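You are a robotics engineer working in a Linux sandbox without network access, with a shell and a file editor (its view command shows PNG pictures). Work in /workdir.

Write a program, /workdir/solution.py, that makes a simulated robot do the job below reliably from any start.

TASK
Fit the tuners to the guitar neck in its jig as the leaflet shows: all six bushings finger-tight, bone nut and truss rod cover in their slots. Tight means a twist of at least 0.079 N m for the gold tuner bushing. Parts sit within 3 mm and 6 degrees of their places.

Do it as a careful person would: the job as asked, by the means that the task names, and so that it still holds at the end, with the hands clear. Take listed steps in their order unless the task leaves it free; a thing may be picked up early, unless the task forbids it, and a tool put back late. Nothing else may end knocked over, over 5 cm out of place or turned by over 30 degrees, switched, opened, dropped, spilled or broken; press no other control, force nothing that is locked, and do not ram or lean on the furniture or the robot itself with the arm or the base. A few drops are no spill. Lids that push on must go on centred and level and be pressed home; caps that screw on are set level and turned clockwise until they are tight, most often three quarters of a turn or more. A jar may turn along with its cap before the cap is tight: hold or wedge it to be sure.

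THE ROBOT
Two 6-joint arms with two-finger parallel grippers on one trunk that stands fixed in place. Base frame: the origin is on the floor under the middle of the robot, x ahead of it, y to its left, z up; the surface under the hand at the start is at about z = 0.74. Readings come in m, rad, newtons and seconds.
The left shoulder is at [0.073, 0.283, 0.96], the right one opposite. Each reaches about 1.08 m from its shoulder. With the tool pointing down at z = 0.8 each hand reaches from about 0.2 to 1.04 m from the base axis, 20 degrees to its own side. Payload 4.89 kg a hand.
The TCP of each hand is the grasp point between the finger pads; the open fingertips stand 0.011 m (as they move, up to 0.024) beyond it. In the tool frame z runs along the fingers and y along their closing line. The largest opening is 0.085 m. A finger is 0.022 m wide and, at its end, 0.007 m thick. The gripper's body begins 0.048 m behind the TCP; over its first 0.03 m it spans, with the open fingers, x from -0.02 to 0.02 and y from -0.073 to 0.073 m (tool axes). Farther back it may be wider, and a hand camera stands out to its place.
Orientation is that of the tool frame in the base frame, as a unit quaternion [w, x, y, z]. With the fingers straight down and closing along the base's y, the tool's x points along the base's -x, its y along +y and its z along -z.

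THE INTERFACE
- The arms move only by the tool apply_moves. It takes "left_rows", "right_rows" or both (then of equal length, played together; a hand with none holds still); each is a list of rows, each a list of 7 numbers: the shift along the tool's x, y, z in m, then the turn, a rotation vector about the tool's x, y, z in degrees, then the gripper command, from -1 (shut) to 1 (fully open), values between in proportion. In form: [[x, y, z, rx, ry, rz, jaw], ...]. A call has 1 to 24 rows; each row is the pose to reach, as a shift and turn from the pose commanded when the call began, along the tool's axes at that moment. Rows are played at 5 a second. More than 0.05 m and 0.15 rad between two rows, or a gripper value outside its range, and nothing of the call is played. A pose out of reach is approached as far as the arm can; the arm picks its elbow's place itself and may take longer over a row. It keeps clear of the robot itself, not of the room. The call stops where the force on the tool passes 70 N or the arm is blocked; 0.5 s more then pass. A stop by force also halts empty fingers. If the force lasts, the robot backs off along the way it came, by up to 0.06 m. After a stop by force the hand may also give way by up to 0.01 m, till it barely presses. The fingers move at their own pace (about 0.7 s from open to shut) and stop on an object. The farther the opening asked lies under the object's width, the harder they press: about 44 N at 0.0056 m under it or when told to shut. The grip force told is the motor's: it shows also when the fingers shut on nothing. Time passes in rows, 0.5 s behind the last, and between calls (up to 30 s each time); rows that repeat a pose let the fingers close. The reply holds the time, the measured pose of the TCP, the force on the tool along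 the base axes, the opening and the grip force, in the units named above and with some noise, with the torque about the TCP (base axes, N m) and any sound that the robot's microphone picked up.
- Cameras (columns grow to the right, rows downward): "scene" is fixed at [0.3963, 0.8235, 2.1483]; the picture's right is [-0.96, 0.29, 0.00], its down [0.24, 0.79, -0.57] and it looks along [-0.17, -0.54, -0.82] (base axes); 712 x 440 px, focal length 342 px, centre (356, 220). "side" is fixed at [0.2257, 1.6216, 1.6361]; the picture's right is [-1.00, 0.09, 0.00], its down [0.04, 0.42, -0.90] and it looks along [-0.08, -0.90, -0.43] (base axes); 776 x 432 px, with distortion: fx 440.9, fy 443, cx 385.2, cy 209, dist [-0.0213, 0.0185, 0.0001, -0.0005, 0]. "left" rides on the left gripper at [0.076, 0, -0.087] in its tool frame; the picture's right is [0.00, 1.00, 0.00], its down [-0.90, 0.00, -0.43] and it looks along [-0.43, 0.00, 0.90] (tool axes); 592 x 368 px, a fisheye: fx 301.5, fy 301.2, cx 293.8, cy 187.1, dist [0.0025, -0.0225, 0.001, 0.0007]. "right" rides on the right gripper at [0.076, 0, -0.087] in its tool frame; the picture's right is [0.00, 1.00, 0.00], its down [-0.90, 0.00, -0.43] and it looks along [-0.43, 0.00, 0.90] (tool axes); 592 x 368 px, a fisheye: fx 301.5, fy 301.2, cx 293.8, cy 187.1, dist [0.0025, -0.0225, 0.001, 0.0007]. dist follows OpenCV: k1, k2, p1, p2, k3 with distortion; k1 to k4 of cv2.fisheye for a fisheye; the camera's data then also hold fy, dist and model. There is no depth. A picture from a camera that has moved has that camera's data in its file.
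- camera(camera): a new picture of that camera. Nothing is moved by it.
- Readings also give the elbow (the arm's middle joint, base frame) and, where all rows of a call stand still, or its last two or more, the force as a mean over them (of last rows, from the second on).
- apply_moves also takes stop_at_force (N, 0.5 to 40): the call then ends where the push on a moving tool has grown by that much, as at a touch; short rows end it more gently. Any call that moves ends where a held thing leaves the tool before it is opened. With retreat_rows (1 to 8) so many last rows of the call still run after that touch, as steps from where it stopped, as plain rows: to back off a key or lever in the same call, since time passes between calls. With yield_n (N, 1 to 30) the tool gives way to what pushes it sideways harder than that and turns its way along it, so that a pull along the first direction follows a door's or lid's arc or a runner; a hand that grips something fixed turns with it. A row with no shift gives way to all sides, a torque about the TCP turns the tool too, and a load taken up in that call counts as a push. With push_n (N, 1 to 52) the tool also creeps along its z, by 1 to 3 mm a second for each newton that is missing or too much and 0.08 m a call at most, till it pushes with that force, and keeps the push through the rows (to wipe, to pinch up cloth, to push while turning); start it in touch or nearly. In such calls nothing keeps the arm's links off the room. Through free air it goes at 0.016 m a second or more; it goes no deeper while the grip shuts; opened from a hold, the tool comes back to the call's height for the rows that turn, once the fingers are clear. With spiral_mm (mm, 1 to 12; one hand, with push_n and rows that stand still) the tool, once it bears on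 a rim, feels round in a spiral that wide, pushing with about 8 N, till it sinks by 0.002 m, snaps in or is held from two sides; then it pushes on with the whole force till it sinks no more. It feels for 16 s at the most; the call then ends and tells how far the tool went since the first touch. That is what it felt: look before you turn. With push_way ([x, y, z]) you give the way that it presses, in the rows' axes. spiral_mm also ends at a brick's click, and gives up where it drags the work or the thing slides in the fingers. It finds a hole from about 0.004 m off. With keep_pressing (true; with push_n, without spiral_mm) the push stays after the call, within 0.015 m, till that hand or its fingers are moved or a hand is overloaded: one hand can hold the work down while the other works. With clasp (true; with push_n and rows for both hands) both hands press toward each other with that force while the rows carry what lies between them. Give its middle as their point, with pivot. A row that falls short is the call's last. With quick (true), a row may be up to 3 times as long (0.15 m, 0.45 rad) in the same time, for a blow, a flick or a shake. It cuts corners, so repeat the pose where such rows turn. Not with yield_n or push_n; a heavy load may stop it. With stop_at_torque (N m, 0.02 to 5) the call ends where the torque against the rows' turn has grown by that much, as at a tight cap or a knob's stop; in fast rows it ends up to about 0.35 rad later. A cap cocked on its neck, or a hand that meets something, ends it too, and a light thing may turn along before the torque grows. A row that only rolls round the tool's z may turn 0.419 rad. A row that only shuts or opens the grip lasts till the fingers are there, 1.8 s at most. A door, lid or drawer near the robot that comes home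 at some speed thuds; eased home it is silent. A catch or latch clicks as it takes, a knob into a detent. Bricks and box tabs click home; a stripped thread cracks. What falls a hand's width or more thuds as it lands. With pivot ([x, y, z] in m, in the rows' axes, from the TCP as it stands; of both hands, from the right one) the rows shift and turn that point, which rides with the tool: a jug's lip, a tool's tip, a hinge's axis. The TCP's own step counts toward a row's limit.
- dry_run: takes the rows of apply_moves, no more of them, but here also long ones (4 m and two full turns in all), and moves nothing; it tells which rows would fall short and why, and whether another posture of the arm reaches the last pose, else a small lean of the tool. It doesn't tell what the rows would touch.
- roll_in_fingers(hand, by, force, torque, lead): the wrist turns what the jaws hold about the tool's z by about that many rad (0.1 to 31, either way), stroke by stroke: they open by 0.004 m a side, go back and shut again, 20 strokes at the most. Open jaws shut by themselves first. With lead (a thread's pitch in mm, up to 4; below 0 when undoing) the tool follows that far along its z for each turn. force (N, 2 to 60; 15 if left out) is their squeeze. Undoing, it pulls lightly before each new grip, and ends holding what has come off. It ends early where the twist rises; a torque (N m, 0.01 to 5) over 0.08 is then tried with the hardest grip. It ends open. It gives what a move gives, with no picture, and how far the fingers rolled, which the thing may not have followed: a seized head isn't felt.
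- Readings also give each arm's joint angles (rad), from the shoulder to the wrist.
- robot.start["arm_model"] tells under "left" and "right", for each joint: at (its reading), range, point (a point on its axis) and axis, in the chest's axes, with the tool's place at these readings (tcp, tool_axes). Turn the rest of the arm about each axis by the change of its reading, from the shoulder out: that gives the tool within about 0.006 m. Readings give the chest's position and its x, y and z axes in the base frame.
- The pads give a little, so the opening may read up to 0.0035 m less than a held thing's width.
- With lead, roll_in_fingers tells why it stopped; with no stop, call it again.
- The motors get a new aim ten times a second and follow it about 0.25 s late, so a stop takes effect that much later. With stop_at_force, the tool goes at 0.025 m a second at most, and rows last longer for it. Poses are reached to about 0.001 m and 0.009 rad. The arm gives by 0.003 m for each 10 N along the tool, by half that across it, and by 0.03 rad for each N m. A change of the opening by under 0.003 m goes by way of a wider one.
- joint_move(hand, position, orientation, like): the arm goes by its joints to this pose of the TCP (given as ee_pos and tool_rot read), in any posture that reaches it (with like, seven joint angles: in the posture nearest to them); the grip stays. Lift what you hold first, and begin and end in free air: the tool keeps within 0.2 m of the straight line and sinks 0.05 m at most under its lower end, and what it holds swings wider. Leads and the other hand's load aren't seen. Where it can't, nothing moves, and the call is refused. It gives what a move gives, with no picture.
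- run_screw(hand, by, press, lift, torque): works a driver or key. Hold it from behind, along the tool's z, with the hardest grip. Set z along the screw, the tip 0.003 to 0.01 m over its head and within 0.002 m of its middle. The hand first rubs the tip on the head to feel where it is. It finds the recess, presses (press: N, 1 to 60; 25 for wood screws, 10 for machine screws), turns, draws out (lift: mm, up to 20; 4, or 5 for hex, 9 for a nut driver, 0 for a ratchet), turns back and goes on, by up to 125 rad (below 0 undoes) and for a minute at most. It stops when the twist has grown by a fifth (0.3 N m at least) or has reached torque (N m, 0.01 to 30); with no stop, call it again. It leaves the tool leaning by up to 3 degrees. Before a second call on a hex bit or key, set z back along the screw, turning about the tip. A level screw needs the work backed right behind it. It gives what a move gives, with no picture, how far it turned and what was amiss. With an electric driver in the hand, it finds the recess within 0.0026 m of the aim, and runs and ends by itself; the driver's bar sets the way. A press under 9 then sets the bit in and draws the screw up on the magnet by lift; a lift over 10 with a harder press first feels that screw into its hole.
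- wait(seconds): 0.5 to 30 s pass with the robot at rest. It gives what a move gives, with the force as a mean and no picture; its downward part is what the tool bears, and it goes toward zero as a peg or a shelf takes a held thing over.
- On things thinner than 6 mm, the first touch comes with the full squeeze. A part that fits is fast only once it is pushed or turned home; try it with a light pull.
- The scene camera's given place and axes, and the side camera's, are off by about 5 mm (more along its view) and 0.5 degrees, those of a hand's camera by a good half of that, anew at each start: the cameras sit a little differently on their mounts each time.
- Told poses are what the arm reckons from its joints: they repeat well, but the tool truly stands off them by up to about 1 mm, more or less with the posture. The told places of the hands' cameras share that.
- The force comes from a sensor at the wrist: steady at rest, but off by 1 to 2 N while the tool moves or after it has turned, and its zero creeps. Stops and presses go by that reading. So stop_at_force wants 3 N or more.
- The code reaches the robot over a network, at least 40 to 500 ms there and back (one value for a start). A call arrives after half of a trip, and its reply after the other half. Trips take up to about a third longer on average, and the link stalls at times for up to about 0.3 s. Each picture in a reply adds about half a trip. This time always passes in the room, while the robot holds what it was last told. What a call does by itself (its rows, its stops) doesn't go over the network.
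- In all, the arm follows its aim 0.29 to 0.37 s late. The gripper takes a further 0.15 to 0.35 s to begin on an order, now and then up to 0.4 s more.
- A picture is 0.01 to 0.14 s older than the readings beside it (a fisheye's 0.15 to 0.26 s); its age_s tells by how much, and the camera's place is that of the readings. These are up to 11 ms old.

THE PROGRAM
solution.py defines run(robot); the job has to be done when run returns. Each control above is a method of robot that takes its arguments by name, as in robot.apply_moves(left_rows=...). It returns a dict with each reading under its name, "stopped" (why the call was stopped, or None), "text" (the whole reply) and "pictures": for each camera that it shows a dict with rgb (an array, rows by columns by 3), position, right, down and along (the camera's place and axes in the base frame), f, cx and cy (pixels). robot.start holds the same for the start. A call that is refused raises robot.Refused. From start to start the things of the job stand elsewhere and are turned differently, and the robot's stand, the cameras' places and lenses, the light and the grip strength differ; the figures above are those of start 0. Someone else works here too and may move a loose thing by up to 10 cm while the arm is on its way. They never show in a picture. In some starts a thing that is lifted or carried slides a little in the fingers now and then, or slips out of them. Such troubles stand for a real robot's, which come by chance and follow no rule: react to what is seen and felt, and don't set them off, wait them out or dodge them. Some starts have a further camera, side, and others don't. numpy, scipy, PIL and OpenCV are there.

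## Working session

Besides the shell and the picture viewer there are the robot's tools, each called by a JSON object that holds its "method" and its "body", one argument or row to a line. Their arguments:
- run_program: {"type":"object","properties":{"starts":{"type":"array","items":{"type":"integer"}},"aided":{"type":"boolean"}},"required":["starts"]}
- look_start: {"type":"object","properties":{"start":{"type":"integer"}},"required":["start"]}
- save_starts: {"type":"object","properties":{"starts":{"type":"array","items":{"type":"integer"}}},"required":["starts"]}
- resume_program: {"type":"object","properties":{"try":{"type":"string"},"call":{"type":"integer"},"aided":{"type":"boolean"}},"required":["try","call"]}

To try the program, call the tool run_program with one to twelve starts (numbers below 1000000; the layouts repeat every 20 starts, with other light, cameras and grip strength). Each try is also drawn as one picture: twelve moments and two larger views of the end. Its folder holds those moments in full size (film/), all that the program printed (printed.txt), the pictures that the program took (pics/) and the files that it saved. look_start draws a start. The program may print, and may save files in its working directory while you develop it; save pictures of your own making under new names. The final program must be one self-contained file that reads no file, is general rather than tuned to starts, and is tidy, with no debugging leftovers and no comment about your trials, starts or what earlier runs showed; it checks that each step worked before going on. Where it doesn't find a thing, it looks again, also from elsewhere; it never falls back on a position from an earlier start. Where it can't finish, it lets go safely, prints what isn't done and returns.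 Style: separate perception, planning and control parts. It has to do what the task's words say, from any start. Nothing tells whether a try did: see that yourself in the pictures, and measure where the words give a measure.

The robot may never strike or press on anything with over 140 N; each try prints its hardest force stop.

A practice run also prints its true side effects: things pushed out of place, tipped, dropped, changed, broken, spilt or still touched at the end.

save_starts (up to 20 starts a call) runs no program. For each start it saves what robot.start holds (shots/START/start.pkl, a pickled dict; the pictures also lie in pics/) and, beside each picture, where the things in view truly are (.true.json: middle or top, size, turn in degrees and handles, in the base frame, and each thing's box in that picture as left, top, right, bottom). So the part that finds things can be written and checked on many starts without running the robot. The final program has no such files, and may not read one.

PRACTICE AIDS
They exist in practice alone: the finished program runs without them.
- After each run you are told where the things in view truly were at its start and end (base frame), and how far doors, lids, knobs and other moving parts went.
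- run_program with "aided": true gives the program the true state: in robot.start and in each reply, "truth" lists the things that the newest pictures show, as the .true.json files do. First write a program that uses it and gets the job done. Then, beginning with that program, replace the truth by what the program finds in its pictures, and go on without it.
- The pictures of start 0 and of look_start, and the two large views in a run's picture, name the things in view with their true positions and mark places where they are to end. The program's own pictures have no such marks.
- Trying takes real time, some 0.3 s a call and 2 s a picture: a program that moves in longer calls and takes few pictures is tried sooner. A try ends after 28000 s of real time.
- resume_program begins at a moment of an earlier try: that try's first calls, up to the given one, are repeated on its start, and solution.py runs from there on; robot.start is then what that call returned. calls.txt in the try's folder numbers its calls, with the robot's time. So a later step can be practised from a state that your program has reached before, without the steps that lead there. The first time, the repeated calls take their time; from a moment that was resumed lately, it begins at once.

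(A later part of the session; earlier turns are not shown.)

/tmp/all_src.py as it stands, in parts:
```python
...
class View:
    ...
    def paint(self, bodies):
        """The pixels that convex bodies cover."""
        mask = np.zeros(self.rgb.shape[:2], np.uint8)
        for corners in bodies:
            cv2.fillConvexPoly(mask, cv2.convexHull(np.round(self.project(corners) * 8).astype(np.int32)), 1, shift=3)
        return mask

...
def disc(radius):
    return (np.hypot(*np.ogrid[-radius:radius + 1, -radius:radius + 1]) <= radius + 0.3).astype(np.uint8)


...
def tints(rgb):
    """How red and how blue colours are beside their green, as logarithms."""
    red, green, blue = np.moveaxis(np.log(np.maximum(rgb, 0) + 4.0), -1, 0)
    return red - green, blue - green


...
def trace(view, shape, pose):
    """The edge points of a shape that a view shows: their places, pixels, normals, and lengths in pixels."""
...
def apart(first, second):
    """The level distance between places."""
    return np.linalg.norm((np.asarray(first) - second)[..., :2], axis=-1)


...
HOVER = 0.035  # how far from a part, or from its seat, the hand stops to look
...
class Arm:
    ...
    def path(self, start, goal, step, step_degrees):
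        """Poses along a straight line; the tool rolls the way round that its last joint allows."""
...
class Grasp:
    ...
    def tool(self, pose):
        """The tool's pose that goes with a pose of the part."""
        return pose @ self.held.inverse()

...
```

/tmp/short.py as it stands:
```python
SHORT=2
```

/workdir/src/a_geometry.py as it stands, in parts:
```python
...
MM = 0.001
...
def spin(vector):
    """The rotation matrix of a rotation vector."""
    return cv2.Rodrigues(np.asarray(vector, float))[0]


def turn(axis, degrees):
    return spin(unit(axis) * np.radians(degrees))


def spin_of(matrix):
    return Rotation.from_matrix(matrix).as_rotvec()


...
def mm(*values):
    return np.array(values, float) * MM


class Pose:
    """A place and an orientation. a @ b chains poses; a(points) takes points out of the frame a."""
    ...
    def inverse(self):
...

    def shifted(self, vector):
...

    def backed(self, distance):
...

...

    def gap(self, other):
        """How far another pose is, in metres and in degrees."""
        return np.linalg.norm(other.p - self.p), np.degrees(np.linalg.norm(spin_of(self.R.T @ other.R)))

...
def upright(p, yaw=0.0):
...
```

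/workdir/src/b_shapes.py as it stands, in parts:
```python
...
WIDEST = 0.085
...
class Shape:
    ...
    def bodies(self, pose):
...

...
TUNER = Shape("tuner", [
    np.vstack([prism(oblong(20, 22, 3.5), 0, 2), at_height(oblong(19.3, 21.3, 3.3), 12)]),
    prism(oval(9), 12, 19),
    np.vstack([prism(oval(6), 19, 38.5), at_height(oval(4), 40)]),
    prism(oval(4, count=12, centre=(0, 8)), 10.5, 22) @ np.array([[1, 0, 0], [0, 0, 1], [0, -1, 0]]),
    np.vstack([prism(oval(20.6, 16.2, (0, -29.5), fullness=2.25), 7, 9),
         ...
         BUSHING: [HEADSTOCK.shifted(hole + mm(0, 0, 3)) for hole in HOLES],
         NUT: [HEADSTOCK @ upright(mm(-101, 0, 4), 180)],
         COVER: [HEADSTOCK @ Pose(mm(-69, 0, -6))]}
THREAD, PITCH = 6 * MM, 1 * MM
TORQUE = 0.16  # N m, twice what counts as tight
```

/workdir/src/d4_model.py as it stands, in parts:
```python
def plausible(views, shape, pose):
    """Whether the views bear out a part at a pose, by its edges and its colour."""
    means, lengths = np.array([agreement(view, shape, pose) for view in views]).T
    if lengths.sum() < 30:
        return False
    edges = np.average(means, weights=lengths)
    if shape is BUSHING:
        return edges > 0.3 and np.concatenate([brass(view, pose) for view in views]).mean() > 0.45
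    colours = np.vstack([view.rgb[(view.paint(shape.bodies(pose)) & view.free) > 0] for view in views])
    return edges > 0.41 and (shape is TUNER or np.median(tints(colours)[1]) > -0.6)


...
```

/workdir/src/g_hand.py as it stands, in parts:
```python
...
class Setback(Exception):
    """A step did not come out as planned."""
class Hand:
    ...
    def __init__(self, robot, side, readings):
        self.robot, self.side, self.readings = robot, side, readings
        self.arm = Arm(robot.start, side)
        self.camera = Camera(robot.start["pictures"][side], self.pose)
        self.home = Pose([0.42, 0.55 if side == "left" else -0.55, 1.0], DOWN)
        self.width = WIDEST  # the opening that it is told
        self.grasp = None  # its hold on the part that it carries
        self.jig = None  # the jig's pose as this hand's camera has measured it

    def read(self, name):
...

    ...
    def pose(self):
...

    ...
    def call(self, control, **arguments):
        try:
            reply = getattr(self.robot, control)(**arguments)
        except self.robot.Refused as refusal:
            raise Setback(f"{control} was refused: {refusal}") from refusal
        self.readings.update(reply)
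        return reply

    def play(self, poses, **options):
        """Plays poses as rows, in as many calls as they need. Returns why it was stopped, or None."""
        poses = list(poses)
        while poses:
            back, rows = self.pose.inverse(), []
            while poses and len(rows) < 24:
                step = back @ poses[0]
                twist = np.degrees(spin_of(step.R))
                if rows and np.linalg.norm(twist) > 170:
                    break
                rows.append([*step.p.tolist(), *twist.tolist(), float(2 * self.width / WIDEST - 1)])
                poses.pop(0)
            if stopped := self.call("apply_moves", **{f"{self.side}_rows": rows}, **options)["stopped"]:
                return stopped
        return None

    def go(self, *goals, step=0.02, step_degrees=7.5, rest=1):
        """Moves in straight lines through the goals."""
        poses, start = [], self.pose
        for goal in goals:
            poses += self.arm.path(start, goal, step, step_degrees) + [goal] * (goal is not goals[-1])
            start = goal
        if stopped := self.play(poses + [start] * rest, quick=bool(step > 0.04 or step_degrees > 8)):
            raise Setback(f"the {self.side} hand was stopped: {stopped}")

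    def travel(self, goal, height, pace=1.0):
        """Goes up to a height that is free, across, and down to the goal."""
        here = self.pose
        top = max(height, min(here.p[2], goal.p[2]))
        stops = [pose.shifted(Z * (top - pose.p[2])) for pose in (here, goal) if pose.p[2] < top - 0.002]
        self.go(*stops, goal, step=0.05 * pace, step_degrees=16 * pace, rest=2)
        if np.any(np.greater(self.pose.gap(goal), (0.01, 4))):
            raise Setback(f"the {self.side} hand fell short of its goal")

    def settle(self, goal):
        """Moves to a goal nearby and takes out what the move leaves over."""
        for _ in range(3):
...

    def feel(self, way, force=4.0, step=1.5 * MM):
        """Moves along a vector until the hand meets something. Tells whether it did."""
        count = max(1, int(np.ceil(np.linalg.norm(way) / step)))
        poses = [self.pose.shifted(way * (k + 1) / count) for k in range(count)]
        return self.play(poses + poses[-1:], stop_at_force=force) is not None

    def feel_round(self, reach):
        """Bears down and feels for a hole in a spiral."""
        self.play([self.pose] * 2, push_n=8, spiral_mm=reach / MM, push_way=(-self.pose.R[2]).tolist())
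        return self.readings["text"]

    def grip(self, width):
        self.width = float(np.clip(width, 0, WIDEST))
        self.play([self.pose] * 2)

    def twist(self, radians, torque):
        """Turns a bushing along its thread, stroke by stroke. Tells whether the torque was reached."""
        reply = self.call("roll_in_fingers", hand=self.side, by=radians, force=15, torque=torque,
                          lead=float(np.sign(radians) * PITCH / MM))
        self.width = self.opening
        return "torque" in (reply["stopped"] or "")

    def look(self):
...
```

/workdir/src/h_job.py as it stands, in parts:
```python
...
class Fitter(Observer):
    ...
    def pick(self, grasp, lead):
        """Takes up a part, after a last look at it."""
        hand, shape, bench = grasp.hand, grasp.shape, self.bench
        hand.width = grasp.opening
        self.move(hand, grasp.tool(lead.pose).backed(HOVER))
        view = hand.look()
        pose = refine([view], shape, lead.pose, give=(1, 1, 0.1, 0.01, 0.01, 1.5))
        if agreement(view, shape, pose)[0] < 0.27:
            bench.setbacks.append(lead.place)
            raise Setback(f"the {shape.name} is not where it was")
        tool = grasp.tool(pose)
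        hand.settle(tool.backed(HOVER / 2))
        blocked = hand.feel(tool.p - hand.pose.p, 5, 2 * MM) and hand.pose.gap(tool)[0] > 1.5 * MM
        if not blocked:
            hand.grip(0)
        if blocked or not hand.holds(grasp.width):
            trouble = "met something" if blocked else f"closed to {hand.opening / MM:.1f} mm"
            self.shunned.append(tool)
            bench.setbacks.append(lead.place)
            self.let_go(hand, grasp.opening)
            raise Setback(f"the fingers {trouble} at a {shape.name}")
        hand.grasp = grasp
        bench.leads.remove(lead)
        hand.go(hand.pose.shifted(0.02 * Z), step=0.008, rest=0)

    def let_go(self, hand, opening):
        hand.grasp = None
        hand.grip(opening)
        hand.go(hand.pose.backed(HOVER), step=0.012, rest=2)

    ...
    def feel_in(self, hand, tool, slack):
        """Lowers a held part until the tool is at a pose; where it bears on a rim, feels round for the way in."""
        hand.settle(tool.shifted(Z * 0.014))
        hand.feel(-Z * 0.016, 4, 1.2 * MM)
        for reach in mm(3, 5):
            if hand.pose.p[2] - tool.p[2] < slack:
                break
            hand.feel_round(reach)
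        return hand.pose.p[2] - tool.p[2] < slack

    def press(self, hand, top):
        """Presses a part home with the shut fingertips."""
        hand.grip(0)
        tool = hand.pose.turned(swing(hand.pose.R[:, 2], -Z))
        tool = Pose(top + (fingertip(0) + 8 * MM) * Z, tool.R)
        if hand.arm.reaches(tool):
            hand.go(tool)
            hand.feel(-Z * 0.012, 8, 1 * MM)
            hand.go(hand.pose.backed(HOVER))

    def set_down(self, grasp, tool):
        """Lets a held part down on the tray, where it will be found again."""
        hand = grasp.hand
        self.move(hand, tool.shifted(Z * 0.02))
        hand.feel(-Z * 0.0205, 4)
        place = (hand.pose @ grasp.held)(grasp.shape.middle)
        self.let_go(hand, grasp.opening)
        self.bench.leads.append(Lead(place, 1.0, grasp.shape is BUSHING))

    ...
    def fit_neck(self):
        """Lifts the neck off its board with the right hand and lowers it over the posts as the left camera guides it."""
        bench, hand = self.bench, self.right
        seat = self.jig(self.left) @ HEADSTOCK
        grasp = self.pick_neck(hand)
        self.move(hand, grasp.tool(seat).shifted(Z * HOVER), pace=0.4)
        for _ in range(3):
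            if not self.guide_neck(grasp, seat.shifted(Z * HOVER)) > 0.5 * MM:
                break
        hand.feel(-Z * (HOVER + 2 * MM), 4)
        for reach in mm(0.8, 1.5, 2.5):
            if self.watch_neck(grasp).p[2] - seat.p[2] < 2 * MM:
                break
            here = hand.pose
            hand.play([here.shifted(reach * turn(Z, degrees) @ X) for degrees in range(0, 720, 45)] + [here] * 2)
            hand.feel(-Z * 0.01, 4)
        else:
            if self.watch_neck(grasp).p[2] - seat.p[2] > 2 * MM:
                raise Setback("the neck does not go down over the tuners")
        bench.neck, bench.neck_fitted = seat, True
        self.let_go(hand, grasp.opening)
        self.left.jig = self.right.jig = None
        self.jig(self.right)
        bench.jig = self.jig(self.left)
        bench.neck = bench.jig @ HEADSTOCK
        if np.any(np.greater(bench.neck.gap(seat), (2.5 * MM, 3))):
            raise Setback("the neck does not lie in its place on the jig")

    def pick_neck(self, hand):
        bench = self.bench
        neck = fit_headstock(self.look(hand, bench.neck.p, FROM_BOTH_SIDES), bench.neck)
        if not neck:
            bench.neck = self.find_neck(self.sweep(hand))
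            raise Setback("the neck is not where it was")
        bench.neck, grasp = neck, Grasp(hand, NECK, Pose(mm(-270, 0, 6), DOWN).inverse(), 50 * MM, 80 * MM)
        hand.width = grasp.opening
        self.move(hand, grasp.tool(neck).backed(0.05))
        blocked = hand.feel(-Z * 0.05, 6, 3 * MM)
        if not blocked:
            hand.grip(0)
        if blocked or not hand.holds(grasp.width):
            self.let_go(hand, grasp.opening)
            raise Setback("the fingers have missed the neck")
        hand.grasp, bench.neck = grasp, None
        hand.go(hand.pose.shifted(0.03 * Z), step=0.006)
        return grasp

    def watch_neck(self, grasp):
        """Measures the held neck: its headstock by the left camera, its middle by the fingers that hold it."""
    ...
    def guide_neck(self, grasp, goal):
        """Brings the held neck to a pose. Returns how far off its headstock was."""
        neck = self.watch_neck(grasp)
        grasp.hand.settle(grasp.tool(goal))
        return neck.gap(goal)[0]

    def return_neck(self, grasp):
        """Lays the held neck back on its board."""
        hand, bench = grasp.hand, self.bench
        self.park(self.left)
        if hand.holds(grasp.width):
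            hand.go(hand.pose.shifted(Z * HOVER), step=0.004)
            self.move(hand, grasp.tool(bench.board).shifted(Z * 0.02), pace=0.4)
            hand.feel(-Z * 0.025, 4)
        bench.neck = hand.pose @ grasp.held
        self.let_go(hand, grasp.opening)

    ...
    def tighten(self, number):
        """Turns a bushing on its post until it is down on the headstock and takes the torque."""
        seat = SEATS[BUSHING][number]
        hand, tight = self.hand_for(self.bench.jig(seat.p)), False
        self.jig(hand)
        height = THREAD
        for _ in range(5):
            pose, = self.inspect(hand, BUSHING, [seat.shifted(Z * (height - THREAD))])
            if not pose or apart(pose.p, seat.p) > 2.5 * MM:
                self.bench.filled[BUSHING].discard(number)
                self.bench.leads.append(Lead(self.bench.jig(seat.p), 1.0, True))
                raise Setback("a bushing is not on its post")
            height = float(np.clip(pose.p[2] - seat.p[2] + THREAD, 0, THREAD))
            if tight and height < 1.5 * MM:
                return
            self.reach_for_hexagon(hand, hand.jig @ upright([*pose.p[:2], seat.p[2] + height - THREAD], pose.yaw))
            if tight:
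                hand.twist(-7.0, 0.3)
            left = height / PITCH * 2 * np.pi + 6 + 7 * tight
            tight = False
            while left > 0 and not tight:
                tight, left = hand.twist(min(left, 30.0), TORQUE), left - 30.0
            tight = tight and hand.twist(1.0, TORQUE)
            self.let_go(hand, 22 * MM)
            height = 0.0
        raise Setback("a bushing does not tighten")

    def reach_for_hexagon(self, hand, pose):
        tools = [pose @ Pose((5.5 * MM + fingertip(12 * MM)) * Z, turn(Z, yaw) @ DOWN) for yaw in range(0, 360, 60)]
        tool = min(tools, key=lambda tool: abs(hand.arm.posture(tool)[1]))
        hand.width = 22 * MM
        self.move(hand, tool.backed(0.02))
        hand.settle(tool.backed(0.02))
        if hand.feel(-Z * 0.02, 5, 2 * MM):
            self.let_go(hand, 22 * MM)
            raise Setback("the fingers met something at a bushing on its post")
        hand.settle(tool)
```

```bash
cd /workdir; python - <<'EOF'
import re
def sub(f,a,b,n=1):
    s=open('src/'+f).read(); assert s.count(a)>=1,(f,a); open('src/'+f,'w').write(s.replace(a,b) if n==0 else s.replace(a,b,n))
sub('d4_model.py','''    colours = np.vstack([view.rgb[(view.paint(shape.bodies(pose)) & view.free) > 0] for view in views])
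    return edges > 0.41 and (shape is TUNER or np.median(tints(colours)[1]) > -0.6)
''','''    return edges > 0.41 and (shape is TUNER or pale(views, shape.bodies(pose)))


def pale(views, bodies):
    """Whether the views show bodies as nearly white, and brighter than what lies round them."""
    inner, outer = [], []
    for view in views:
        mask = view.paint(bodies)
        inner.append(view.rgb[(mask & view.free) > 0])
        outer.append(view.rgb[(cv2.dilate(mask, disc(7)) & view.free) > cv2.dilate(mask, disc(2))])
    inner, outer = (np.median(np.vstack(colours), axis=0) for colours in (inner, outer))
    return np.abs(tints(inner)).max() < 0.6 and inner[1] > 1.15 * outer[1]
''')
sub('b_shapes.py','upright(mm(-101, 0, 4), 180)','upright(mm(-100, 0, 4), 180)')
sub('g_hand.py','''        self.width = WIDEST  # the opening that it is told
''','''        self.aim, self.width = self.pose, WIDEST  # the pose and the opening that it has been told
''')
sub('g_hand.py','''        self.readings.update(reply)
        return reply
''','''        self.readings.update(reply)
        self.aim = self.pose
        return reply
''')
sub('g_hand.py','''            back, rows = self.pose.inverse(), []
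            while poses and len(rows) < 24:
                step = back @ poses[0]
                twist = np.degrees(spin_of(step.R))
                if rows and np.linalg.norm(twist) > 170:
                    break
                rows.append([*step.p.tolist(), *twist.tolist(), float(2 * self.width / WIDEST - 1)])
                poses.pop(0)
            if stopped := self.call("apply_moves", **{f"{self.side}_rows": rows}, **options)["stopped"]:
                return stopped
        return None
''','''            back, rows = self.aim.inverse(), []
            while poses and len(rows) < 24:
                step = back @ poses[0]
                twist = np.degrees(spin_of(step.R))
                if rows and np.linalg.norm(twist) > 170:
                    break
                rows.append([*step.p.tolist(), *twist.tolist(), float(2 * self.width / WIDEST - 1)])
                last = poses.pop(0)
            if stopped := self.call("apply_moves", **{f"{self.side}_rows": rows}, **options)["stopped"]:
                return stopped
            if last.gap(self.pose)[0] < 3 * MM:  # the joints move in small steps, so only half of a miss is taken as real
                self.aim = last.halfway(self.pose)
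        return None
''')
sub('g_hand.py','poses, start = [], self.pose','poses, start = [], self.aim')
sub('g_hand.py','here = self.pose\n','here = self.aim\n')
sub('g_hand.py','''        for _ in range(3):
            if np.all(np.less(self.pose.gap(goal), (0.2 * MM, 0.15))):
                break
            self.go(goal, step=0.01)
''','''        for _ in range(3):
            if np.all(np.less(self.aim.gap(goal), (0.3 * MM, 0.3))):
                break
            self.go(goal, step=0.01)
''')
sub('g_hand.py','''    def feel(self, way, force=4.0, step=1.5 * MM):
        """Moves along a vector until the hand meets something. Tells whether it did."""
        count = max(1, int(np.ceil(np.linalg.norm(way) / step)))
        poses = [self.pose.shifted(way * (k + 1) / count) for k in range(count)]
        return self.play(poses + poses[-1:], stop_at_force=force) is not None
''','''    def feel(self, goal, force=4.0, step=1.5 * MM):
        """Moves toward a goal until the hand meets something. Tells whether it did."""
        return self.play(self.arm.path(self.aim, goal, step, 2) + [goal], stop_at_force=force) is not None
''')
sub('g_hand.py','self.play([self.pose] * 2, push_n=8, spiral_mm=reach / MM, push_way=(-self.pose.R[2]).tolist())\n        return self.readings["text"]\n','self.play([self.aim] * 2, push_n=8, spiral_mm=float(reach / MM), push_way=(-self.aim.R[2]).tolist())\n')
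sub('g_hand.py','self.play([self.pose] * 2)','self.play([self.aim] * 2)')
sub('g_hand.py','''        """Turns a bushing along its thread, stroke by stroke. Tells whether the torque was reached."""
        reply = self.call("roll_in_fingers", hand=self.side, by=radians, force=15, torque=torque,
                          lead=float(np.sign(radians) * PITCH / MM))
        self.width = self.opening
        return "torque" in (reply["stopped"] or "")
''','''        """Turns a bushing along its thread by up to an angle, stroke by stroke. Tells whether the torque was reached."""
        way, left = np.sign(radians), abs(radians)
        while left > 0.5:
            reply = self.call("roll_in_fingers", hand=self.side, by=float(way * min(left, 30)), force=15, torque=torque,
                              lead=float(way * PITCH / MM))
            self.width = self.opening
            if reply["stopped"]:
                return "torque" in reply["stopped"]
            left -= max(abs(reply["fingers rolled"]), 1)
        return False
''')
sub('a_geometry.py','''    def gap(self, other):''','''    def halfway(self, other):
        return Pose((self.p + other.p) / 2, self.R @ spin(spin_of(self.R.T @ other.R) / 2))

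    def gap(self, other):''')
sub('h_job.py','hand.feel(tool.p - hand.pose.p, 5, 2 * MM)','hand.feel(tool, 5, 2 * MM)')
sub('h_job.py','hand.go(hand.pose.shifted(0.02 * Z), step=0.008, rest=0)','hand.go(hand.aim.shifted(0.02 * Z), step=0.008, rest=0)')
sub('h_job.py','hand.go(hand.pose.backed(HOVER), step=0.012, rest=2)','hand.go(hand.aim.backed(HOVER), step=0.012, rest=2)')
sub('h_job.py','hand.feel(-Z * 0.016, 4, 1.2 * MM)','hand.feel(tool.shifted(-Z * 2 * MM), 4, 1.2 * MM)')
sub('h_job.py','hand.feel(-Z * 0.012, 8, 1 * MM)','hand.feel(tool.shifted(-Z * 0.012), 8, 1 * MM)')
sub('h_job.py','hand.feel(-Z * 0.0205, 4)','hand.feel(tool.shifted(-Z * 0.5 * MM))')
sub('h_job.py','''            if not self.guide_neck(grasp, seat.shifted(Z * HOVER)) > 0.5 * MM:
                break
        hand.feel(-Z * (HOVER + 2 * MM), 4)
        for reach in mm(0.8, 1.5, 2.5):
            if self.watch_neck(grasp).p[2] - seat.p[2] < 2 * MM:
                break
            here = hand.pose
            hand.play([here.shifted(reach * turn(Z, degrees) @ X) for degrees in range(0, 720, 45)] + [here] * 2)
            hand.feel(-Z * 0.01, 4)
        else:
            if self.watch_neck(grasp).p[2] - seat.p[2] > 2 * MM:
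                raise Setback("the neck does not go down over the tuners")
''','''            if self.guide_neck(grasp, seat.shifted(Z * HOVER)) < 1 * MM:
                break
        for reach in mm(0, 1, 1.8, 2.6):
            if reach:
                here = hand.aim
                hand.play([here.shifted(reach * turn(Z, degrees) @ X) for degrees in range(0, 720, 45)] + [here] * 2)
            hand.feel(grasp.tool(seat).shifted(-Z * 2 * MM))
            if self.watch_neck(grasp).p[2] - seat.p[2] < 3.5 * MM:
                break
        else:
            raise Setback("the neck does not go down over the tuners")
''')
sub('h_job.py','blocked = hand.feel(-Z * 0.05, 6, 3 * MM)','blocked = hand.feel(grasp.tool(neck), 6, 3 * MM)')
sub('h_job.py','hand.go(hand.pose.shifted(0.03 * Z), step=0.006)','hand.go(hand.aim.shifted(0.03 * Z), step=0.006)')
sub('h_job.py','return neck.gap(goal)[0]','return apart(neck.p, goal.p)')
sub('h_job.py','hand.feel(-Z * 0.025, 4)','hand.feel(grasp.tool(bench.board).shifted(-Z * 5 * MM))')
sub('h_job.py','if hand.feel(-Z * 0.02, 5, 2 * MM):','if hand.feel(tool, 5, 2 * MM):')
sub('h_job.py','''            left = height / PITCH * 2 * np.pi + 6 + 7 * tight
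            tight = False
            while left > 0 and not tight:
                tight, left = hand.twist(min(left, 30.0), TORQUE), left - 30.0
            tight = tight and hand.twist(1.0, TORQUE)
''','''            tight = hand.twist(height / PITCH * 2 * np.pi + 9 + 7 * tight, TORQUE) and hand.twist(1.0, TORQUE)
''')
sub('h_job.py','''        hand.settle(tool.backed(0.02))
        if hand.feel(tool, 5, 2 * MM):
            self.let_go(hand, 22 * MM)
            raise Setback("the fingers met something at a bushing on its post")
        hand.settle(tool)
''','''        if hand.feel(tool, 5, 2 * MM):
            self.let_go(hand, 22 * MM)
            raise Setback("the fingers met something at a bushing on its post")
''')
EOF
grep -n "feel(" src/*.py
cat > dev/report.py <<'EOF'
"""report.py <run number> : setbacks and notable events of each try"""
import sys,glob,re
for n in sys.argv[1:]:
  for f in sorted(glob.glob('/workdir/runs/%03d_start*'%int(n)),key=lambda f:int(f.split('start')[-1])):
    T=open(f+'/trace.txt').read().split('\n'); print('==',f.split('/')[-1],'layout',int(f.split('start')[-1])%20,'end',T[-2][:14],'spirals',sum('spiral_mm' in l for l in T),'setdowns',sum('> set_down' in l for l in T),'finds',sum('> find ' in l for l in T),'studies',sum('> study' in l for l in T))
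    last=None
    for l in T:
        m=re.match(r'\s*([\d.]+) #(\d+)\s+! (\w+) (.*)',l)
        if m and (m[2],m[4])!=last: print('   ',m[1],'#'+m[2],m[3],m[4][:150]); last=(m[2],m[4])
        if 'thud' in l or 'left the' in l and ' . ' in l or 'Error' in l: print('   ',l.strip()[:20],'...',l[-150:])
EOF
dev/build.sh /tmp/short.py
```

```text
src/g_hand.py:90:    def feel(self, goal, force=4.0, step=1.5 * MM):
src/h_job.py:179:        blocked = hand.feel(tool, 5, 2 * MM) and hand.pose.gap(tool)[0] > 1.5 * MM
src/h_job.py:243:        hand.feel(tool.shifted(-Z * 2 * MM), 4, 1.2 * MM)
src/h_job.py:257:            hand.feel(tool.shifted(-Z * 0.012), 8, 1 * MM)
src/h_job.py:264:        hand.feel(tool.shifted(-Z * 0.5 * MM))
src/h_job.py:303:            hand.feel(grasp.tool(seat).shifted(-Z * 2 * MM))
src/h_job.py:326:        blocked = hand.feel(grasp.tool(neck), 6, 3 * MM)
src/h_job.py:369:            hand.feel(grasp.tool(bench.board).shifted(-Z * 5 * MM))
src/h_job.py:403:        if hand.feel(tool, 5, 2 * MM):
```

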